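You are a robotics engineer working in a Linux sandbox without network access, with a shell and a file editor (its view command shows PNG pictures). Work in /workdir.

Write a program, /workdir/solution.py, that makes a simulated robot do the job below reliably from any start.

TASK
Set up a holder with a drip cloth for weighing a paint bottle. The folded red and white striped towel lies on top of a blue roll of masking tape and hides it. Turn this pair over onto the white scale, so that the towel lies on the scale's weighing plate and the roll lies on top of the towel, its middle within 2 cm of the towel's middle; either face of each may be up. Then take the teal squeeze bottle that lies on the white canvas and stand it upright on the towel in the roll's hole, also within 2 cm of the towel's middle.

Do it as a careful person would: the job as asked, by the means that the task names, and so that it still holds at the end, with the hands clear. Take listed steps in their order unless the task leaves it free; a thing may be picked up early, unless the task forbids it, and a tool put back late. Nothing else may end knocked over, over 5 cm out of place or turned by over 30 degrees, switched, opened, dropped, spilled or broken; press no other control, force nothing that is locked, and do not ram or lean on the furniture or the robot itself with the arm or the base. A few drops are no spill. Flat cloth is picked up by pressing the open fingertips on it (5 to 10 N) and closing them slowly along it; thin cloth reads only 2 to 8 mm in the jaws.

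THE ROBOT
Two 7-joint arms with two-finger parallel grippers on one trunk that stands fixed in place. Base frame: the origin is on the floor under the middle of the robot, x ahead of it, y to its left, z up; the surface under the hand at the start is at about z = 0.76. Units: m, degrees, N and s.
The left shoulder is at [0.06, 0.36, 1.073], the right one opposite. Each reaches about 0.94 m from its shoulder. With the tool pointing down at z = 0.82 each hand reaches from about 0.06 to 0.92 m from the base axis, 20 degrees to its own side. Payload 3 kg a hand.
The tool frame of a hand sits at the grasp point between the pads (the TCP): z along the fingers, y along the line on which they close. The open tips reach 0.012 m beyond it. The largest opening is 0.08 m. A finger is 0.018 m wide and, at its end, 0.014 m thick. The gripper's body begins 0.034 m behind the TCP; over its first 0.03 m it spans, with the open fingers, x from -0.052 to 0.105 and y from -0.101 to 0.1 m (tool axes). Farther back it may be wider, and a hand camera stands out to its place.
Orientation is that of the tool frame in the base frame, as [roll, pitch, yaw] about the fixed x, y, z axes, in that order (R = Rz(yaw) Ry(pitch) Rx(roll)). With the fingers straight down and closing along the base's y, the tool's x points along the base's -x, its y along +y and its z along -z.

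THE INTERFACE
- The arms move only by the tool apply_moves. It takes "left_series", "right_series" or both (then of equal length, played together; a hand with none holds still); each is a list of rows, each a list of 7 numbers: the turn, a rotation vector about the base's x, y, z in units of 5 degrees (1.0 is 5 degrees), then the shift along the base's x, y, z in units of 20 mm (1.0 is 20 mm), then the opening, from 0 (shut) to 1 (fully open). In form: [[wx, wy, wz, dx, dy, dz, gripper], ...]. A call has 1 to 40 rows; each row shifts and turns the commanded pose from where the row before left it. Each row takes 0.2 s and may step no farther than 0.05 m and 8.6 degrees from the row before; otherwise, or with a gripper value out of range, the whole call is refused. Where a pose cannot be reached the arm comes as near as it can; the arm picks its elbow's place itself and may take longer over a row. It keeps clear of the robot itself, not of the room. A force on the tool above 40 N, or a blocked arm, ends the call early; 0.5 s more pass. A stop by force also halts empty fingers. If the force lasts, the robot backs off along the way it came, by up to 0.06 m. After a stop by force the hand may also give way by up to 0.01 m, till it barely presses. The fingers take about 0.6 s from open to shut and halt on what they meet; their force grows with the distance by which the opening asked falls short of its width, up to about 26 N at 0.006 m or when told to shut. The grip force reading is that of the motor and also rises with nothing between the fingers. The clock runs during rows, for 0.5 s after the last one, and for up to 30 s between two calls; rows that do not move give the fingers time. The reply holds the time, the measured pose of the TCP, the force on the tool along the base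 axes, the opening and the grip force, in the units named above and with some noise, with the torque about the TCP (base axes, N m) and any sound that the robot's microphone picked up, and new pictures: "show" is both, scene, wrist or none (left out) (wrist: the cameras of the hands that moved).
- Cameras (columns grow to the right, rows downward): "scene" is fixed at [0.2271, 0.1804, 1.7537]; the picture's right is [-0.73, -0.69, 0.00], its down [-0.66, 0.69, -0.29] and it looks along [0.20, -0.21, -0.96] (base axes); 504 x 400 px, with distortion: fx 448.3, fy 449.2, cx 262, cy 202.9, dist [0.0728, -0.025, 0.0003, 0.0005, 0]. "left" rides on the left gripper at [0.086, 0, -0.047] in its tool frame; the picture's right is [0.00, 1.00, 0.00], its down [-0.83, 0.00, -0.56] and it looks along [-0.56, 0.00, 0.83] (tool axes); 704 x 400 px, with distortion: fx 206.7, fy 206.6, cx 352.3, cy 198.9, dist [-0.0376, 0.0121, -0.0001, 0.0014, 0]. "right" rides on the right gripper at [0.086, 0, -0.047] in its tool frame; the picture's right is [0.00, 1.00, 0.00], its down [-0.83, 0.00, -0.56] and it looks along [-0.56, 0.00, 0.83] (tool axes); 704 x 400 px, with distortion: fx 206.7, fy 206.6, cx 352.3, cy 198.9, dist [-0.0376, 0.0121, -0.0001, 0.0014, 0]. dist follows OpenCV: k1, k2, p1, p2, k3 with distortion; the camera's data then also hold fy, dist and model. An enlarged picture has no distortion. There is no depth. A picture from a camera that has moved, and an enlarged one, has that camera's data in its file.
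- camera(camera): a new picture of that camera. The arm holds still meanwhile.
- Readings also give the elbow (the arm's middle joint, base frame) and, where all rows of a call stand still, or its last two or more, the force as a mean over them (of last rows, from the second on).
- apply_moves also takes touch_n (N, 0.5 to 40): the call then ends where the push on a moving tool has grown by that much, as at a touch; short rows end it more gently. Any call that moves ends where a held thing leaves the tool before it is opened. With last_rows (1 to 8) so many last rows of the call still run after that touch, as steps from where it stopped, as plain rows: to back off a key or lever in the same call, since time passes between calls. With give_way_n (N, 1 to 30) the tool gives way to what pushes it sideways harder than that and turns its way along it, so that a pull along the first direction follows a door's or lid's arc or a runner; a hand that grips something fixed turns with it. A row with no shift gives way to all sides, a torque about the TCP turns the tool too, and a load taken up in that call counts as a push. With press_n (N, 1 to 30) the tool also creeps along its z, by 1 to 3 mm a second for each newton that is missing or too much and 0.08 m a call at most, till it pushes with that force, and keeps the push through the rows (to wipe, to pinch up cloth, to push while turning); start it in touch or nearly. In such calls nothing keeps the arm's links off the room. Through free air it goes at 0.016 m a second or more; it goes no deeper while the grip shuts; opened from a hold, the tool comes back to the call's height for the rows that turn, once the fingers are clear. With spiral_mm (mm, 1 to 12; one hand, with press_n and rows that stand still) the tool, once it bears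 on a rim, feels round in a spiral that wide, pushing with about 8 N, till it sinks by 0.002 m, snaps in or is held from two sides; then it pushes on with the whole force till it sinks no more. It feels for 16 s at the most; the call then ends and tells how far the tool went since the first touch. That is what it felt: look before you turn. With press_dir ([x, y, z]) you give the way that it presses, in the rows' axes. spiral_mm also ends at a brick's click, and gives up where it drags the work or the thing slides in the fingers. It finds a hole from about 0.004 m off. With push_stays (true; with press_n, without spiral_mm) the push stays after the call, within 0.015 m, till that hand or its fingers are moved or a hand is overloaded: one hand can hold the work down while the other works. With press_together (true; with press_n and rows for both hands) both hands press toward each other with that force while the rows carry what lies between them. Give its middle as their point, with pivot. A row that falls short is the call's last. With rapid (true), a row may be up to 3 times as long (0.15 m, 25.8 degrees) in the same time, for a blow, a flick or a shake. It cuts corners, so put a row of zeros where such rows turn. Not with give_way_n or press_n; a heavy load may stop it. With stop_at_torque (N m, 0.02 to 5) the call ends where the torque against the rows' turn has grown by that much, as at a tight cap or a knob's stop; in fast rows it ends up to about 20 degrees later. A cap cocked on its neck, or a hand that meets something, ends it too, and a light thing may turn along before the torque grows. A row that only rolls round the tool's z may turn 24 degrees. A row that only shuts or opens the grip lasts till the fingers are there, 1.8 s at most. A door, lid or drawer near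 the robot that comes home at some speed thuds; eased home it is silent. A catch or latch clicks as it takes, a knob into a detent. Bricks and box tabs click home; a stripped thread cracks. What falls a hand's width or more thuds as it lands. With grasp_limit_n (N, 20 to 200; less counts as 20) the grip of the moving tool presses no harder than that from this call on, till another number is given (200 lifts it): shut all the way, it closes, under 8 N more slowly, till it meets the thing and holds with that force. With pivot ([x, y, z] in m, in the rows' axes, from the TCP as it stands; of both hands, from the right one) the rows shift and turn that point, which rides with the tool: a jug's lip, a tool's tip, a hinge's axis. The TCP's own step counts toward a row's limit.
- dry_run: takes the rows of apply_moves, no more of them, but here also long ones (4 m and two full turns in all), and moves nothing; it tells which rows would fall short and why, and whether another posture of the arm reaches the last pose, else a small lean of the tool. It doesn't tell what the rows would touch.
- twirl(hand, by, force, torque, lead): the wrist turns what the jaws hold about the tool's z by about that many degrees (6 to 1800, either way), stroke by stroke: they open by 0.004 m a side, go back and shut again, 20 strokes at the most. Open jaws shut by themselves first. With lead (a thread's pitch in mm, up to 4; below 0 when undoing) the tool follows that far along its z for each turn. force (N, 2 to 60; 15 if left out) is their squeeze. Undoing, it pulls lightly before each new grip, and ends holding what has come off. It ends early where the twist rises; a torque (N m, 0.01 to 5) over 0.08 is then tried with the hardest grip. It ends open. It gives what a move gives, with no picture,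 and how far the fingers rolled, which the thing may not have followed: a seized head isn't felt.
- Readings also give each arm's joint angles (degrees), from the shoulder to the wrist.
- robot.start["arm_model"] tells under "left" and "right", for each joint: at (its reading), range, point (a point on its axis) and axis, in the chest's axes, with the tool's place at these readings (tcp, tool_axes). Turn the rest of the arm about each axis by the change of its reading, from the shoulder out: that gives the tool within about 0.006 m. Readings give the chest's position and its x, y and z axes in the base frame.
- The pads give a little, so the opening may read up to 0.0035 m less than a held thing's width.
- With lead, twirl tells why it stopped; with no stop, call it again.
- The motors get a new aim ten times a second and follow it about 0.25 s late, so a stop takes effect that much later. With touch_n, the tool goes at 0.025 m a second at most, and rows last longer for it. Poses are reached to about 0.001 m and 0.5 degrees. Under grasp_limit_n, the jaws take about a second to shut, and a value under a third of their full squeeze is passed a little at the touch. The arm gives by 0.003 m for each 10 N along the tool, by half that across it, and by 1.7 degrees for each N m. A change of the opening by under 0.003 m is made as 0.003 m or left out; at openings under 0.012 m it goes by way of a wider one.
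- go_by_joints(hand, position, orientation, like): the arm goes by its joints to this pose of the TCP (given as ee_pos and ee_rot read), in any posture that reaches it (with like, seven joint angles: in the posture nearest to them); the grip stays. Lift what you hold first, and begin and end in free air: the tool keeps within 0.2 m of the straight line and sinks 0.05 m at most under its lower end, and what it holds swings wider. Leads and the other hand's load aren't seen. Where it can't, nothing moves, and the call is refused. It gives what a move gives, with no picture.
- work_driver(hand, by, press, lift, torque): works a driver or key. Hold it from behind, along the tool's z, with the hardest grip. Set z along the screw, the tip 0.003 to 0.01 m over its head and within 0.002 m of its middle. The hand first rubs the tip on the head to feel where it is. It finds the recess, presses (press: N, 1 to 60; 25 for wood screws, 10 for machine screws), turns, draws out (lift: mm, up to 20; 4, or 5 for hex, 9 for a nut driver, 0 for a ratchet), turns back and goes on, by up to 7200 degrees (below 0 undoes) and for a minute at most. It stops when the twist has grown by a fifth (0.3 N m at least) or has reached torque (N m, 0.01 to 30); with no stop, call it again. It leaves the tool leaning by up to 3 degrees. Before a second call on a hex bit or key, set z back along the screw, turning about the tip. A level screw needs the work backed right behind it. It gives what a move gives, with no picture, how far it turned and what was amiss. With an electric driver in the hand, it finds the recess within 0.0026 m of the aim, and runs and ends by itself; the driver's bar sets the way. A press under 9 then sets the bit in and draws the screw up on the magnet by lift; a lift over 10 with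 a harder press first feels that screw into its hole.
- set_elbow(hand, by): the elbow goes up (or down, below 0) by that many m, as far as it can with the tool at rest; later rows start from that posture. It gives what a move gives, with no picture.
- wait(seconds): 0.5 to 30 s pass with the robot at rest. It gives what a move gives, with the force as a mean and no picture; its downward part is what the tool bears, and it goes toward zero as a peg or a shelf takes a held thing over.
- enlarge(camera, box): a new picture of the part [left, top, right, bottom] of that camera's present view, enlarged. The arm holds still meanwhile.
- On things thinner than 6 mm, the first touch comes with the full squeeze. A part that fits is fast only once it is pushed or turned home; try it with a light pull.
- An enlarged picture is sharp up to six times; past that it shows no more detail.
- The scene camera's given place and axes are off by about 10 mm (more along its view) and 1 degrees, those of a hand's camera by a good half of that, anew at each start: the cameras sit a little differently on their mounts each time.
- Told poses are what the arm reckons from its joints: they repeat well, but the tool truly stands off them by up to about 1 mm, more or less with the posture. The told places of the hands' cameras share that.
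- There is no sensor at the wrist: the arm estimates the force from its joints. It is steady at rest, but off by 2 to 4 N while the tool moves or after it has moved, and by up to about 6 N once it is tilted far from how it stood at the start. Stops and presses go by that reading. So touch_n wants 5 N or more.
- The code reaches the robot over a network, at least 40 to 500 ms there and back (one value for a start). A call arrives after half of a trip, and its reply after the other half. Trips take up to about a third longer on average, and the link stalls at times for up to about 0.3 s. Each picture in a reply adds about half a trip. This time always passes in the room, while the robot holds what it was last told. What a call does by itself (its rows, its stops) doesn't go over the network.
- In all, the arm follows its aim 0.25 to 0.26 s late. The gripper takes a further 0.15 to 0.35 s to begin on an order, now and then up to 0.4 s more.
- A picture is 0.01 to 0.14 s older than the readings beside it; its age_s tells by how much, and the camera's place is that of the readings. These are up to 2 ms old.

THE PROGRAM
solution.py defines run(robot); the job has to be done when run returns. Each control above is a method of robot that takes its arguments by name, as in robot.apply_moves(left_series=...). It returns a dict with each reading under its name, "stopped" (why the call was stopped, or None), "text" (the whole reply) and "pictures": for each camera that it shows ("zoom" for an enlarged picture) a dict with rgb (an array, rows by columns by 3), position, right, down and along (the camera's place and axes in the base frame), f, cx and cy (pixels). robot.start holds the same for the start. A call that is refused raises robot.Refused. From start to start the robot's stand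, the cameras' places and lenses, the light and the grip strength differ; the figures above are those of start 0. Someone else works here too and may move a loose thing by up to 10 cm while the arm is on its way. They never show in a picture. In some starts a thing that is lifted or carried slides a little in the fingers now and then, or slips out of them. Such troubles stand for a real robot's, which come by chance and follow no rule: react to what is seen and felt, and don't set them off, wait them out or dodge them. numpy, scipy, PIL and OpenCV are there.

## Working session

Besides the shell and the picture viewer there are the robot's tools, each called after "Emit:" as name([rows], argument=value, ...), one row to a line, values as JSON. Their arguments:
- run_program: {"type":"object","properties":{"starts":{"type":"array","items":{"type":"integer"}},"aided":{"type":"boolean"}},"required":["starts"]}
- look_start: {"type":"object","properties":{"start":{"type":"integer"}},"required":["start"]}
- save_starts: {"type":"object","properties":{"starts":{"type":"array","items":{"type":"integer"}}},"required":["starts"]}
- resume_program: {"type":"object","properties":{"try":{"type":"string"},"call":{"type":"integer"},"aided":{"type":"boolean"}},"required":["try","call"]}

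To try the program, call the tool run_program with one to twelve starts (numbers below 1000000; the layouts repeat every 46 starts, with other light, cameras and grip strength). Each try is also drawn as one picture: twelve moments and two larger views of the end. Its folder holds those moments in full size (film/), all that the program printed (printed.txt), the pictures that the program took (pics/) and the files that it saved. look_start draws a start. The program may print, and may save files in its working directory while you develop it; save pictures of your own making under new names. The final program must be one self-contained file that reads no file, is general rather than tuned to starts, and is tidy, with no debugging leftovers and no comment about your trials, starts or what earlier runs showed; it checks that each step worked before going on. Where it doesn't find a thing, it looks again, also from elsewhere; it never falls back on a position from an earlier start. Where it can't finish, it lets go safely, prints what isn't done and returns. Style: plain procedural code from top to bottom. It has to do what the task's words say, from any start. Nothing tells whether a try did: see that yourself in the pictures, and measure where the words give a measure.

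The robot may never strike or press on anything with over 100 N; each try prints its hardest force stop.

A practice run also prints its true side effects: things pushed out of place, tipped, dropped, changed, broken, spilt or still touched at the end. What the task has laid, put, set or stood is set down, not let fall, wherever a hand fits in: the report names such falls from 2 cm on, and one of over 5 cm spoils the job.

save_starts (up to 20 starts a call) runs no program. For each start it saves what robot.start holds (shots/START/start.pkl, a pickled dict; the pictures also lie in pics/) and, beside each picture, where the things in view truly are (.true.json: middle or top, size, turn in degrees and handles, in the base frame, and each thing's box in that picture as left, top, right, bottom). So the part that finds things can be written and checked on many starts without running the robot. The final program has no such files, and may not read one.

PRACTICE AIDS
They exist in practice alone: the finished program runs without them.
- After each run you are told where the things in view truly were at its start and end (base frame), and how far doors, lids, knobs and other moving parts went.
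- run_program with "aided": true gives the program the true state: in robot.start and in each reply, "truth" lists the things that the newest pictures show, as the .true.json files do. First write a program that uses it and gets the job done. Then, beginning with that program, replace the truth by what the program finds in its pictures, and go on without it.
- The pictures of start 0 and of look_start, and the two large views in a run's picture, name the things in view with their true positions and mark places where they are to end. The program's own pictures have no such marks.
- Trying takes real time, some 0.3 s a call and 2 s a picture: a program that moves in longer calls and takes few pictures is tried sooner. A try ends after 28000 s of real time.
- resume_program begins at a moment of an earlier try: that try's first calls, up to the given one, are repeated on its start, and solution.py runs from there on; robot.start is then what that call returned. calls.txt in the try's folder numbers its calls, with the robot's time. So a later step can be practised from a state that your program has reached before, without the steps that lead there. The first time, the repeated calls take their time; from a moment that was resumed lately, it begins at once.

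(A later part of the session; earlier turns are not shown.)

Emit:
run_program(starts=[101,212,323,434,545,656,767,878,989,95678])

```text
start 101: the program ran to its end; ended at 174 s after 81 calls; force stops 0; side effects: none; picture: runs/046_start101/film.png
truly, at the start (base frame, m): folded tea towel middle [0.4, 0.15, 0.793], turned -90.0 degrees; white paint scale pan top [0.415, -0.102, 0.778], turned 0.0 degrees; teal paint bottle middle [0.824, 0.092, 0.87], turned -91.0 degrees; white paint scale middle [0.415, -0.12, 0.769], turned 0.0 degrees; white paint scale tare button middle [0.464, -0.199, 0.779], slid to -0.0 (shut 0.0, open 0.002); stand cup middle [0.787, 0.423, 0.786], turned -80.0 degrees; green paint bottle middle [0.823, -0.041, 0.87], turned -91.0 degrees; teal paint bottle cap middle [0.881, 0.091, 0.87], turned -91.0 degrees
truly, at the end (base frame, m): folded tea towel middle [0.416, -0.101, 0.786], turned -91.0 degrees; masking tape middle [0.413, -0.1, 0.807], turned -94.0 degrees; teal paint bottle middle [0.411, -0.1, 0.855], turned -100.0 degrees; teal paint bottle nozzle middle [0.411, -0.1, 0.931], turned to 0.0 degrees (shut 0.0, open 180.0); teal paint bottle cap middle [0.411, -0.1, 0.912], turned -100.0 degrees; white paint scale tare button middle [0.464, -0.199, 0.779], slid to -0.0 (shut 0.0, open 0.002); white paint scale middle [0.415, -0.12, 0.769], turned 0.0 degrees; paint cup middle [0.71, -0.575, 0.816], turned -70.0 degrees
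truly, parts that move: white paint scale tare button slides from 0 (shut) to 2 (open) mm: -0 at the start, -0 to -0 on the way, -0 at the end; teal paint bottle nozzle turns from 0 (shut) to 180 (open) degrees: 0 at the start, 0 to 0 on the way, 0 at the end; green paint bottle nozzle turns from 0 (shut) to 180 (open) degrees: 0 at the start, 0 to 0 on the way, 0 at the end; dark blue paint bottle nozzle turns from 0 (shut) to 180 (open) degrees: 0 at the start, 0 to 0 on the way, 0 at the end; cream paint bottle nozzle turns from 0 (shut) to 180 (open) degrees: 0 at the start, 0 to 0 on the way, 0 at the end
Done.

start 212: the program ran to its end; ended at 233 s after 104 calls; force stops 0; side effects: none; picture: runs/046_start212/film.png
truly, at the start (base frame, m): folded tea towel middle [0.4, 0.1, 0.793], turned -90.0 degrees; white paint scale pan top [0.415, -0.152, 0.778], turned 0.0 degrees; teal paint bottle middle [0.824, 0.042, 0.87], turned -91.0 degrees; white paint scale tare button middle [0.463, -0.249, 0.779], slid to -0.0 (shut 0.0, open 0.002); white paint scale middle [0.415, -0.17, 0.769], turned 0.0 degrees; stand cup middle [0.788, 0.373, 0.786], turned -80.0 degrees; green paint bottle middle [0.823, -0.091, 0.87], turned -91.0 degrees; dark blue paint bottle middle [0.826, -0.141, 0.87], turned -92.0 degrees; cream paint bottle middle [0.824, -0.047, 0.87], turned -91.0 degrees; teal paint bottle cap middle [0.881, 0.041, 0.87], turned -91.0 degrees; green paint bottle cap middle [0.88, -0.092, 0.87], turned -91.0 degrees; dark blue paint bottle cap middle [0.883, -0.142, 0.87], turned -92.0 degrees; teal paint bottle nozzle middle [0.899, 0.04, 0.87], turned to 0.0 degrees (shut 0.0, open 180.0); cream paint bottle cap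 middle [0.881, -0.048, 0.87], turned -91.0 degrees; green paint bottle nozzle middle [0.898, -0.093, 0.87], turned to 0.0 degrees (shut 0.0, open 180.0); dark blue paint bottle nozzle middle [0.901, -0.143, 0.87], turned to 0.0 degrees (shut 0.0, open 180.0)
truly, at the end (base frame, m): folded tea towel middle [0.412, -0.153, 0.786], turned -91.0 degrees; masking tape middle [0.412, -0.153, 0.807], turned -94.0 degrees; teal paint bottle middle [0.413, -0.153, 0.855], turned -120.0 degrees; teal paint bottle nozzle middle [0.413, -0.153, 0.931], turned to 0.0 degrees (shut 0.0, open 180.0); teal paint bottle cap middle [0.413, -0.153, 0.912], turned -120.0 degrees; white paint scale tare button middle [0.463, -0.249, 0.779], slid to -0.0 (shut 0.0, open 0.002); white paint scale middle [0.415, -0.17, 0.769], turned 0.0 degrees; paint cup middle [0.71, -0.625, 0.816], turned -70.0 degrees; stand cup middle [0.787, -0.475, 0.786], turned -10.0 degrees
truly, parts that move: white paint scale tare button slides from 0 (shut) to 2 (open) mm: -0 at the start, -0 to -0 on the way, -0 at the end; teal paint bottle nozzle turns from 0 (shut) to 180 (open) degrees: 0 at the start, 0 to 0 on the way, 0 at the end; green paint bottle nozzle turns from 0 (shut) to 180 (open) degrees: 0 at the start, 0 to 0 on the way, 0 at the end; dark blue paint bottle nozzle turns from 0 (shut) to 180 (open) degrees: 0 at the start, 0 to 0 on the way, 0 at the end; cream paint bottle nozzle turns from 0 (shut) to 180 (open) degrees: 0 at the start, 0 to 0 on the way, 0 at the end
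Setback: stopped in row 4 (left hand): the held thing left the tool; the commanded pose is now the measured one
Done.

start 323: the program ran to its end; ended at 181 s after 80 calls; force stops 0; side effects: none; picture: runs/046_start323/film.png
truly, at the start (base frame, m): folded tea towel middle [0.4, 0.2, 0.793], turned -90.0 degrees; white paint scale pan top [0.415, -0.052, 0.778], turned 0.0 degrees; teal paint bottle middle [0.824, 0.142, 0.87], turned -91.0 degrees; white paint scale middle [0.415, -0.07, 0.769], turned 0.0 degrees; white paint scale tare button middle [0.463, -0.149, 0.779], slid to -0.0 (shut 0.0, open 0.002); green paint bottle middle [0.823, 0.009, 0.87], turned -91.0 degrees; dark blue paint bottle middle [0.826, -0.041, 0.87], turned -92.0 degrees; cream paint bottle middle [0.824, 0.053, 0.87], turned -91.0 degrees; stand cup middle [0.788, 0.473, 0.786], turned -80.0 degrees; green paint bottle cap middle [0.88, 0.008, 0.87], turned -91.0 degrees; dark blue paint bottle cap middle [0.883, -0.042, 0.87], turned -92.0 degrees; cream paint bottle cap middle [0.881, 0.052, 0.87], turned -91.0 degrees; green paint bottle nozzle middle [0.898, 0.007, 0.87], turned to 0.0 degrees (shut 0.0, open 180.0); dark blue paint bottle nozzle middle [0.901, -0.043, 0.87], turned to 0.0 degrees (shut 0.0, open 180.0); cream paint bottle nozzle middle [0.9, 0.052, 0.87], turned to 0.0 degrees (shut 0.0, open 180.0); teal paint bottle cap middle [0.881, 0.141, 0.87], turned -91.0 degrees
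truly, at the end (base frame, m): folded tea towel middle [0.413, -0.054, 0.786], turned -90.0 degrees; masking tape middle [0.412, -0.053, 0.807], turned -94.0 degrees; teal paint bottle middle [0.413, -0.054, 0.855], turned -100.0 degrees; teal paint bottle nozzle middle [0.413, -0.054, 0.931], turned to 0.0 degrees (shut 0.0, open 180.0); teal paint bottle cap middle [0.413, -0.054, 0.912], turned -100.0 degrees; white paint scale tare button middle [0.463, -0.149, 0.779], slid to -0.0 (shut 0.0, open 0.002); white paint scale middle [0.415, -0.07, 0.769], turned 0.0 degrees; paint cup middle [0.71, -0.525, 0.816], turned -70.0 degrees; stand cup middle [0.787, -0.375, 0.786], turned -10.0 degrees; cream paint bottle middle [0.824, 0.053, 0.87], turned -91.0 degrees
truly, parts that move: white paint scale tare button slides from 0 (shut) to 2 (open) mm: -0 at the start, -0 to -0 on the way, -0 at the end; green paint bottle nozzle turns from 0 (shut) to 180 (open) degrees: 0 at the start, 0 to 0 on the way, 0 at the end; dark blue paint bottle nozzle turns from 0 (shut) to 180 (open) degrees: 0 at the start, 0 to 0 on the way, 0 at the end; cream paint bottle nozzle turns from 0 (shut) to 180 (open) degrees: 0 at the start, 0 to 0 on the way, 0 at the end; teal paint bottle nozzle turns from 0 (shut) to 180 (open) degrees: 0 at the start, 0 to 0 on the way, 0 at the end
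Done.

start 434: the program ran to its end; ended at 262 s after 126 calls; force stops 0; side effects: none; picture: runs/046_start434/film.png
truly, at the start (base frame, m): folded tea towel middle [0.35, 0.15, 0.793], turned -90.0 degrees; white paint scale pan top [0.365, -0.102, 0.778], turned 0.0 degrees; teal paint bottle middle [0.774, 0.092, 0.87], turned -91.0 degrees; dark blue paint bottle middle [0.776, -0.09, 0.87], turned -92.0 degrees; green paint bottle middle [0.773, -0.041, 0.87], turned -91.0 degrees; cream paint bottle middle [0.774, 0.003, 0.87], turned -91.0 degrees; dark blue paint bottle cap middle [0.833, -0.092, 0.87], turned -92.0 degrees; dark blue paint bottle nozzle middle [0.851, -0.093, 0.87], turned to 0.0 degrees (shut 0.0, open 180.0); green paint bottle cap middle [0.83, -0.042, 0.87], turned -91.0 degrees; green paint bottle nozzle middle [0.848, -0.042, 0.87], turned to 0.0 degrees (shut 0.0, open 180.0); stand cup middle [0.737, 0.423, 0.786], turned -80.0 degrees; white paint scale tare button middle [0.414, -0.199, 0.779], slid to -0.0 (shut 0.0, open 0.002); cream paint bottle cap middle [0.831, 0.002, 0.87], turned -91.0 degrees; cream paint bottle nozzle middle [0.85, 0.002, 0.87], turned to 0.0 degrees (shut 0.0, open 180.0); canvas middle [0.85, 0.0, 0.83], turned -90.0 degrees; white paint scale middle [0.365, -0.12, 0.769], turned 0.0 degrees
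truly, at the end (base frame, m): folded tea towel middle [0.36, -0.1, 0.786], turned -90.0 degrees; masking tape middle [0.36, -0.099, 0.807], turned -90.0 degrees; teal paint bottle middle [0.359, -0.099, 0.855], turned -80.0 degrees; teal paint bottle nozzle middle [0.359, -0.099, 0.931], turned to 0.0 degrees (shut 0.0, open 180.0); teal paint bottle cap middle [0.359, -0.099, 0.912], turned -80.0 degrees; white paint scale tare button middle [0.414, -0.199, 0.779], slid to -0.0 (shut 0.0, open 0.002); white paint scale middle [0.365, -0.12, 0.769], turned 0.0 degrees; paint cup middle [0.66, -0.575, 0.816], turned -70.0 degrees; cream paint bottle middle [0.774, 0.003, 0.87], turned -91.0 degrees; green paint bottle middle [0.773, -0.041, 0.87], turned -91.0 degrees
truly, parts that move: dark blue paint bottle nozzle turns from 0 (shut) to 180 (open) degrees: 0 at the start, 0 to 0 on the way, 0 at the end; green paint bottle nozzle turns from 0 (shut) to 180 (open) degrees: 0 at the start, 0 to 0 on the way, 0 at the end; white paint scale tare button slides from 0 (shut) to 2 (open) mm: -0 at the start, -0 to -0 on the way, -0 at the end; cream paint bottle nozzle turns from 0 (shut) to 180 (open) degrees: 0 at the start, 0 to 0 on the way, 0 at the end; teal paint bottle nozzle turns from 0 (shut) to 180 (open) degrees: 0 at the start, 0 to 0 on the way, 0 at the end
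Setback: stopped in row 4 (left hand): the held thing left the tool; the commanded pose is now the measured one
Setback: stopped in row 4 (left hand): the held thing left the tool; the commanded pose is now the measured one
Done.

start 545: the program ran to its end; ended at 173 s after 81 calls; force stops 0; side effects: none; picture: runs/046_start545/film.png
truly, at the start (base frame, m): folded tea towel middle [0.4, 0.1, 0.793], turned -90.0 degrees; white paint scale pan top [0.415, -0.152, 0.778], turned 0.0 degrees; teal paint bottle middle [0.824, 0.042, 0.87], turned -91.0 degrees; white paint scale tare button middle [0.464, -0.249, 0.779], slid to -0.0 (shut 0.0, open 0.002); white paint scale middle [0.415, -0.17, 0.769], turned 0.0 degrees; dark blue paint bottle middle [0.826, -0.14, 0.87], turned -92.0 degrees; green paint bottle middle [0.823, -0.091, 0.87], turned -91.0 degrees; cream paint bottle middle [0.824, -0.047, 0.87], turned -91.0 degrees; stand cup middle [0.787, 0.373, 0.786], turned -80.0 degrees; dark blue paint bottle cap middle [0.883, -0.142, 0.87], turned -92.0 degrees; green paint bottle cap middle [0.88, -0.092, 0.87], turned -91.0 degrees; cream paint bottle cap middle [0.881, -0.048, 0.87], turned -91.0 degrees
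truly, at the end (base frame, m): folded tea towel middle [0.415, -0.151, 0.786], turned -91.0 degrees; masking tape middle [0.416, -0.152, 0.807], turned -93.0 degrees; teal paint bottle middle [0.417, -0.153, 0.855], turned -100.0 degrees; teal paint bottle nozzle middle [0.417, -0.153, 0.931], turned to 0.0 degrees (shut 0.0, open 180.0); teal paint bottle cap middle [0.417, -0.153, 0.912], turned -100.0 degrees; white paint scale tare button middle [0.464, -0.249, 0.779], slid to -0.0 (shut 0.0, open 0.002); white paint scale middle [0.415, -0.17, 0.769], turned 0.0 degrees; paint cup middle [0.71, -0.625, 0.816], turned -70.0 degrees; stand cup middle [0.788, -0.475, 0.786], turned -10.0 degrees
truly, parts that move: white paint scale tare button slides from 0 (shut) to 2 (open) mm: -0 at the start, -0 to -0 on the way, -0 at the end; teal paint bottle nozzle turns from 0 (shut) to 180 (open) degrees: 0 at the start, 0 to 0 on the way, 0 at the end; green paint bottle nozzle turns from 0 (shut) to 180 (open) degrees: 0 at the start, 0 to 0 on the way, 0 at the end; dark blue paint bottle nozzle turns from 0 (shut) to 180 (open) degrees: 0 at the start, 0 to 0 on the way, 0 at the end; cream paint bottle nozzle turns from 0 (shut) to 180 (open) degrees: 0 at the start, 0 to 0 on the way, 0 at the end
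Done.

start 656: the program ran to its end; ended at 189 s after 93 calls; force stops 0; side effects: none; picture: runs/046_start656/film.png
truly, at the start (base frame, m): folded tea towel middle [0.45, 0.15, 0.793], turned -90.0 degrees; white paint scale pan top [0.465, -0.102, 0.778], turned 0.0 degrees; teal paint bottle middle [0.874, 0.092, 0.87], turned -91.0 degrees; white paint scale middle [0.465, -0.12, 0.769], turned 0.0 degrees; white paint scale tare button middle [0.513, -0.199, 0.779], slid to -0.0 (shut 0.0, open 0.002); green paint bottle middle [0.873, -0.041, 0.87], turned -91.0 degrees; dark blue paint bottle middle [0.876, -0.091, 0.87], turned -92.0 degrees; cream paint bottle middle [0.874, 0.003, 0.87], turned -91.0 degrees; stand cup middle [0.838, 0.423, 0.786], turned -80.0 degrees
truly, at the end (base frame, m): folded tea towel middle [0.467, -0.099, 0.786], turned -89.0 degrees; masking tape middle [0.468, -0.097, 0.807], turned -92.0 degrees; teal paint bottle middle [0.469, -0.098, 0.855], turned -90.0 degrees; teal paint bottle nozzle middle [0.469, -0.098, 0.931], turned to 0.0 degrees (shut 0.0, open 180.0); teal paint bottle cap middle [0.469, -0.098, 0.912], turned -90.0 degrees; white paint scale tare button middle [0.514, -0.199, 0.779], slid to -0.0 (shut 0.0, open 0.002); white paint scale middle [0.465, -0.12, 0.769], turned 0.0 degrees; paint cup middle [0.76, -0.575, 0.816], turned -70.0 degrees
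truly, parts that move: white paint scale tare button slides from 0 (shut) to 2 (open) mm: -0 at the start, -0 to -0 on the way, -0 at the end; teal paint bottle nozzle turns from 0 (shut) to 180 (open) degrees: 0 at the start, 0 to 0 on the way, 0 at the end; cream paint bottle nozzle turns from 0 (shut) to 180 (open) degrees: 0 at the start, 0 to 0 on the way, 0 at the end; dark blue paint bottle nozzle turns from 0 (shut) to 180 (open) degrees: 0 at the start, 0 to 0 on the way, 0 at the end; green paint bottle nozzle turns from 0 (shut) to 180 (open) degrees: 0 at the start, 0 to 0 on the way, 0 at the end
Setback: stopped in row 6 (left hand): the held thing left the tool; the commanded pose is now the measured one
Done.

start 767: the program ran to its end; ended at 244 s after 112 calls; force stops 0; side effects: none; picture: runs/046_start767/film.png
truly, at the start (base frame, m): folded tea towel middle [0.45, 0.15, 0.793], turned -90.0 degrees; white paint scale pan top [0.465, -0.102, 0.778], turned 0.0 degrees; teal paint bottle middle [0.874, 0.092, 0.87], turned -91.0 degrees; white paint scale tare button middle [0.514, -0.199, 0.779], slid to -0.0 (shut 0.0, open 0.002); dark blue paint bottle middle [0.876, -0.09, 0.87], turned -92.0 degrees; white paint scale middle [0.465, -0.12, 0.769], turned 0.0 degrees; green paint bottle middle [0.873, -0.041, 0.87], turned -91.0 degrees; cream paint bottle middle [0.874, 0.003, 0.87], turned -91.0 degrees; dark blue paint bottle cap middle [0.933, -0.092, 0.87], turned -92.0 degrees; dark blue paint bottle nozzle middle [0.951, -0.093, 0.87], turned to 0.0 degrees (shut 0.0, open 180.0); green paint bottle cap middle [0.93, -0.042, 0.87], turned -91.0 degrees; stand cup middle [0.837, 0.423, 0.786],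 turned -80.0 degrees; green paint bottle nozzle middle [0.948, -0.042, 0.87], turned to 0.0 degrees (shut 0.0, open 180.0); stand cup middle [0.838, -0.425, 0.786], turned -10.0 degrees; cream paint bottle cap middle [0.931, 0.002, 0.87], turned -91.0 degrees; cream paint bottle nozzle middle [0.95, 0.002, 0.87], turned to 0.0 degrees (shut 0.0, open 180.0)
truly, at the end (base frame, m): folded tea towel middle [0.463, -0.099, 0.786], turned -88.0 degrees; masking tape middle [0.463, -0.097, 0.807], turned -90.0 degrees; teal paint bottle middle [0.462, -0.096, 0.855], turned -80.0 degrees; teal paint bottle nozzle middle [0.462, -0.096, 0.931], turned to 0.0 degrees (shut 0.0, open 180.0); teal paint bottle cap middle [0.462, -0.096, 0.912], turned -80.0 degrees; white paint scale tare button middle [0.514, -0.199, 0.779], slid to -0.0 (shut 0.0, open 0.002); white paint scale middle [0.465, -0.12, 0.769], turned 0.0 degrees; paint cup middle [0.76, -0.575, 0.816], turned -70.0 degrees
truly, parts that move: white paint scale tare button slides from 0 (shut) to 2 (open) mm: -0 at the start, -0 to -0 on the way, -0 at the end; dark blue paint bottle nozzle turns from 0 (shut) to 180 (open) degrees: 0 at the start, 0 to 0 on the way, 0 at the end; green paint bottle nozzle turns from 0 (shut) to 180 (open) degrees: 0 at the start, 0 to 0 on the way, 0 at the end; cream paint bottle nozzle turns from 0 (shut) to 180 (open) degrees: 0 at the start, 0 to 0 on the way, 0 at the end; teal paint bottle nozzle turns from 0 (shut) to 180 (open) degrees: 0 at the start, 0 to 0 on the way, 0 at the end
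Setback: stopped in row 4 (left hand): the held thing left the tool; the commanded pose is now the measured one
Done.

start 878: the program ran to its end; ended at 176 s after 81 calls; force stops 0; side effects: none; picture: runs/046_start878/film.png
truly, at the start (base frame, m): folded tea towel middle [0.4, 0.15, 0.793], turned -90.0 degrees; white paint scale pan top [0.415, -0.102, 0.778], turned 0.0 degrees; teal paint bottle middle [0.824, 0.092, 0.87], turned -91.0 degrees; dark blue paint bottle middle [0.826, -0.09, 0.87], turned -92.0 degrees; green paint bottle middle [0.823, -0.041, 0.87], turned -91.0 degrees; stand cup middle [0.787, 0.423, 0.786], turned -80.0 degrees; cream paint bottle middle [0.824, 0.003, 0.87], turned -91.0 degrees; white paint scale tare button middle [0.464, -0.199, 0.779], slid to -0.0 (shut 0.0, open 0.002); dark blue paint bottle cap middle [0.883, -0.092, 0.87], turned -92.0 degrees; green paint bottle cap middle [0.88, -0.042, 0.87], turned -91.0 degrees; white paint scale middle [0.415, -0.12, 0.769], turned 0.0 degrees; dark blue paint bottle nozzle middle [0.901, -0.093, 0.87], turned to 0.0 degrees (shut 0.0, open 180.0); green paint bottle nozzle middle [0.898, -0.042, 0.87], turned to 0.0 degrees (shut 0.0, open 180.0); cream paint bottle cap middle [0.881, 0.002, 0.87], turned -91.0 degrees; cream paint bottle nozzle middle [0.9, 0.002, 0.87], turned to 0.0 degrees (shut 0.0, open 180.0); canvas middle [0.9, 0.0, 0.83], turned -90.0 degrees
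truly, at the end (base frame, m): folded tea towel middle [0.41, -0.102, 0.786], turned -91.0 degrees; masking tape middle [0.409, -0.103, 0.807], turned -95.0 degrees; teal paint bottle middle [0.408, -0.104, 0.855], turned -100.0 degrees; teal paint bottle nozzle middle [0.408, -0.104, 0.931], turned to 0.0 degrees (shut 0.0, open 180.0); teal paint bottle cap middle [0.408, -0.104, 0.912], turned -100.0 degrees; white paint scale tare button middle [0.464, -0.199, 0.779], slid to -0.0 (shut 0.0, open 0.002); white paint scale middle [0.415, -0.12, 0.769], turned 0.0 degrees; paint cup middle [0.71, -0.575, 0.816], turned -70.0 degrees; stand cup middle [0.788, -0.425, 0.786], turned -10.0 degrees
truly, parts that move: white paint scale tare button slides from 0 (shut) to 2 (open) mm: -0 at the start, -0 to -0 on the way, -0 at the end; dark blue paint bottle nozzle turns from 0 (shut) to 180 (open) degrees: 0 at the start, 0 to 0 on the way, 0 at the end; green paint bottle nozzle turns from 0 (shut) to 180 (open) degrees: 0 at the start, 0 to 0 on the way, 0 at the end; cream paint bottle nozzle turns from 0 (shut) to 180 (open) degrees: 0 at the start, 0 to 0 on the way, 0 at the end; teal paint bottle nozzle turns from 0 (shut) to 180 (open) degrees: 0 at the start, 0 to 0 on the way, 0 at the end
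Done.

start 989: the program ran to its end; ended at 178 s after 81 calls; force stops 0; side effects: none; picture: runs/046_start989/film.png
truly, at the start (base frame, m): folded tea towel middle [0.4, 0.1, 0.793], turned -90.0 degrees; white paint scale pan top [0.415, -0.152, 0.778], turned 0.0 degrees; teal paint bottle middle [0.824, 0.042, 0.87], turned -91.0 degrees; white paint scale tare button middle [0.464, -0.249, 0.779], slid to -0.0 (shut 0.0, open 0.002); white paint scale middle [0.415, -0.17, 0.769], turned 0.0 degrees; dark blue paint bottle middle [0.826, -0.14, 0.87], turned -92.0 degrees; green paint bottle middle [0.823, -0.091, 0.87], turned -91.0 degrees; cream paint bottle middle [0.824, -0.047, 0.87], turned -91.0 degrees; stand cup middle [0.787, 0.373, 0.786], turned -80.0 degrees; dark blue paint bottle cap middle [0.883, -0.142, 0.87], turned -92.0 degrees; teal paint bottle cap middle [0.881, 0.041, 0.87], turned -91.0 degrees; green paint bottle cap middle [0.88, -0.092, 0.87], turned -91.0 degrees; dark blue paint bottle nozzle middle [0.901, -0.143, 0.87], turned to 0.0 degrees (shut 0.0, open 180.0); cream paint bottle cap middle [0.881, -0.048, 0.87], turned -91.0 degrees; teal paint bottle nozzle middle [0.899, 0.04, 0.87], turned to 0.0 degrees (shut 0.0, open 180.0); green paint bottle nozzle middle [0.898, -0.092, 0.87], turned to 0.0 degrees (shut 0.0, open 180.0)
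truly, at the end (base frame, m): folded tea towel middle [0.416, -0.155, 0.786], turned -91.0 degrees; masking tape middle [0.412, -0.156, 0.807], turned -94.0 degrees; teal paint bottle middle [0.411, -0.157, 0.855], turned -100.0 degrees; teal paint bottle nozzle middle [0.411, -0.157, 0.931], turned to 0.0 degrees (shut 0.0, open 180.0); teal paint bottle cap middle [0.411, -0.157, 0.912], turned -100.0 degrees; white paint scale tare button middle [0.464, -0.249, 0.779], slid to -0.0 (shut 0.0, open 0.002); white paint scale middle [0.415, -0.17, 0.769], turned 0.0 degrees; paint cup middle [0.71, -0.625, 0.816], turned -70.0 degrees
truly, parts that move: white paint scale tare button slides from 0 (shut) to 2 (open) mm: -0 at the start, -0 to -0 on the way, -0 at the end; dark blue paint bottle nozzle turns from 0 (shut) to 180 (open) degrees: 0 at the start, 0 to 0 on the way, 0 at the end; teal paint bottle nozzle turns from 0 (shut) to 180 (open) degrees: 0 at the start, 0 to 0 on the way, 0 at the end; green paint bottle nozzle turns from 0 (shut) to 180 (open) degrees: 0 at the start, 0 to 0 on the way, 0 at the end; cream paint bottle nozzle turns from 0 (shut) to 180 (open) degrees: 0 at the start, 0 to 0 on the way, 0 at the end
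Done.

start 95678: the program ran to its end; ended at 170 s after 81 calls; force stops 0; side effects: none; picture: runs/046_start95678/film.png
truly, at the start (base frame, m): folded tea towel middle [0.4, 0.15, 0.793], turned -90.0 degrees; white paint scale pan top [0.415, -0.102, 0.778], turned 0.0 degrees; teal paint bottle middle [0.824, 0.092, 0.87], turned -91.0 degrees; dark blue paint bottle middle [0.826, -0.09, 0.87], turned -92.0 degrees; green paint bottle middle [0.823, -0.041, 0.87], turned -91.0 degrees; cream paint bottle middle [0.824, 0.003, 0.87], turned -91.0 degrees; white paint scale tare button middle [0.464, -0.199, 0.779], slid to -0.0 (shut 0.0, open 0.002); white paint scale middle [0.415, -0.12, 0.769], turned 0.0 degrees; dark blue paint bottle cap middle [0.883, -0.092, 0.87], turned -92.0 degrees; green paint bottle cap middle [0.88, -0.042, 0.87], turned -91.0 degrees; dark blue paint bottle nozzle middle [0.901, -0.093, 0.87], turned to 0.0 degrees (shut 0.0, open 180.0); green paint bottle nozzle middle [0.898, -0.042, 0.87], turned to 0.0 degrees (shut 0.0, open 180.0); cream paint bottle cap middle [0.881, 0.002, 0.87], turned -91.0 degrees; cream paint bottle nozzle middle [0.9, 0.002, 0.87], turned to 0.0 degrees (shut 0.0, open 180.0); canvas middle [0.9, 0.0, 0.83], turned -90.0 degrees; teal paint bottle cap middle [0.881, 0.091, 0.87], turned -91.0 degrees
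truly, at the end (base frame, m): folded tea towel middle [0.412, -0.102, 0.786], turned -92.0 degrees; masking tape middle [0.41, -0.102, 0.807], turned -97.0 degrees; teal paint bottle middle [0.409, -0.103, 0.855], turned -100.0 degrees; teal paint bottle nozzle middle [0.409, -0.103, 0.931], turned to 0.0 degrees (shut 0.0, open 180.0); teal paint bottle cap middle [0.409, -0.103, 0.912], turned -100.0 degrees; white paint scale tare button middle [0.464, -0.199, 0.779], slid to -0.0 (shut 0.0, open 0.002); white paint scale middle [0.415, -0.12, 0.769], turned 0.0 degrees; paint cup middle [0.71, -0.575, 0.816], turned -70.0 degrees; stand cup middle [0.788, -0.425, 0.786], turned -10.0 degrees
truly, parts that move: white paint scale tare button slides from 0 (shut) to 2 (open) mm: -0 at the start, -0 to -0 on the way, -0 at the end; dark blue paint bottle nozzle turns from 0 (shut) to 180 (open) degrees: 0 at the start, 0 to 0 on the way, 0 at the end; green paint bottle nozzle turns from 0 (shut) to 180 (open) degrees: 0 at the start, 0 to 0 on the way, 0 at the end; cream paint bottle nozzle turns from 0 (shut) to 180 (open) degrees: 0 at the start, 0 to 0 on the way, 0 at the end; teal paint bottle nozzle turns from 0 (shut) to 180 (open) degrees: 0 at the start, 0 to 0 on the way, 0 at the end
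Done.
```

```bash
cd /workdir; cmp solution.py runs/046_start434/solution.py && echo same; python3 - <<'E'
import glob,cv2,numpy as np
ims=[]
for s in (101,212,323,434,545,656,767,878,989,95678):
    im=cv2.imread(sorted(glob.glob(f'runs/046_start{s}/pics/*_right.png'))[-1])[60:340,212:492].copy()
    cv2.putText(im,str(s),(5,22),0,0.7,(0,255,255),2); ims.append(im)
cv2.imwrite('m.png',np.vstack([np.hstack(ims[:5]),np.hstack(ims[5:])]))
E
grep -c Setback runs/04[0156]_start*/printed.txt | grep -v ":0"
```

```text
same
runs/041_start20138/printed.txt:2
runs/041_start42350/printed.txt:1
runs/041_start4578/printed.txt:1
runs/041_start5683/printed.txt:2
runs/045_start51234/printed.txt:1
runs/045_start78/printed.txt:1
runs/046_start212/printed.txt:1
runs/046_start434/printed.txt:2
runs/046_start656/printed.txt:1
runs/046_start767/printed.txt:1
```

View /workdir/m.png

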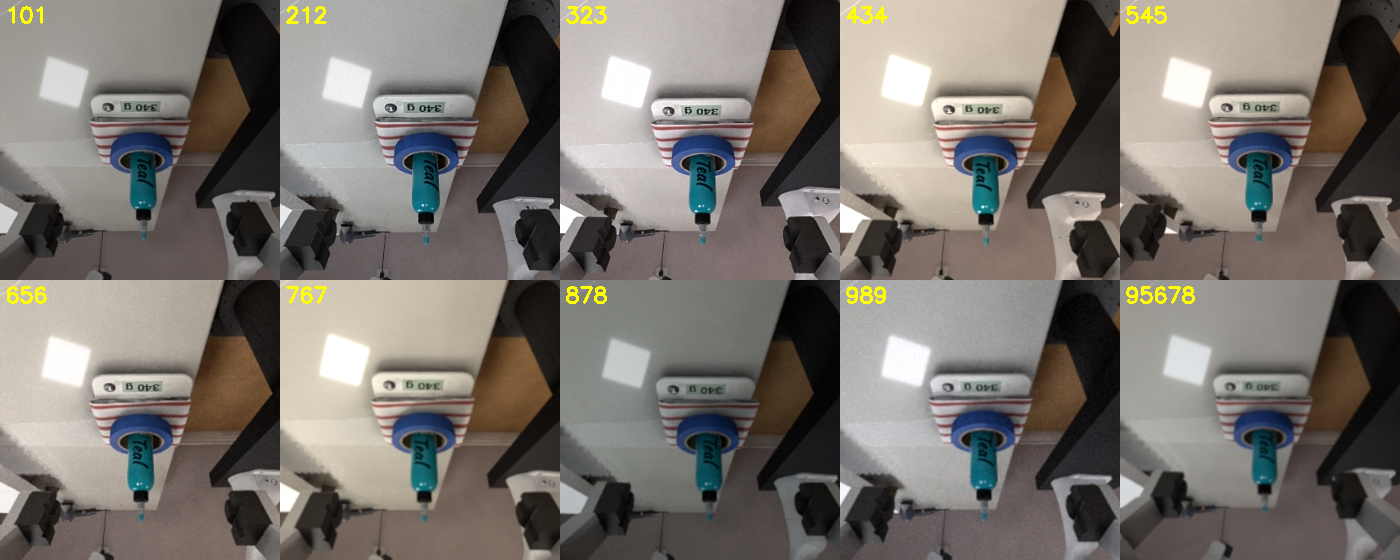

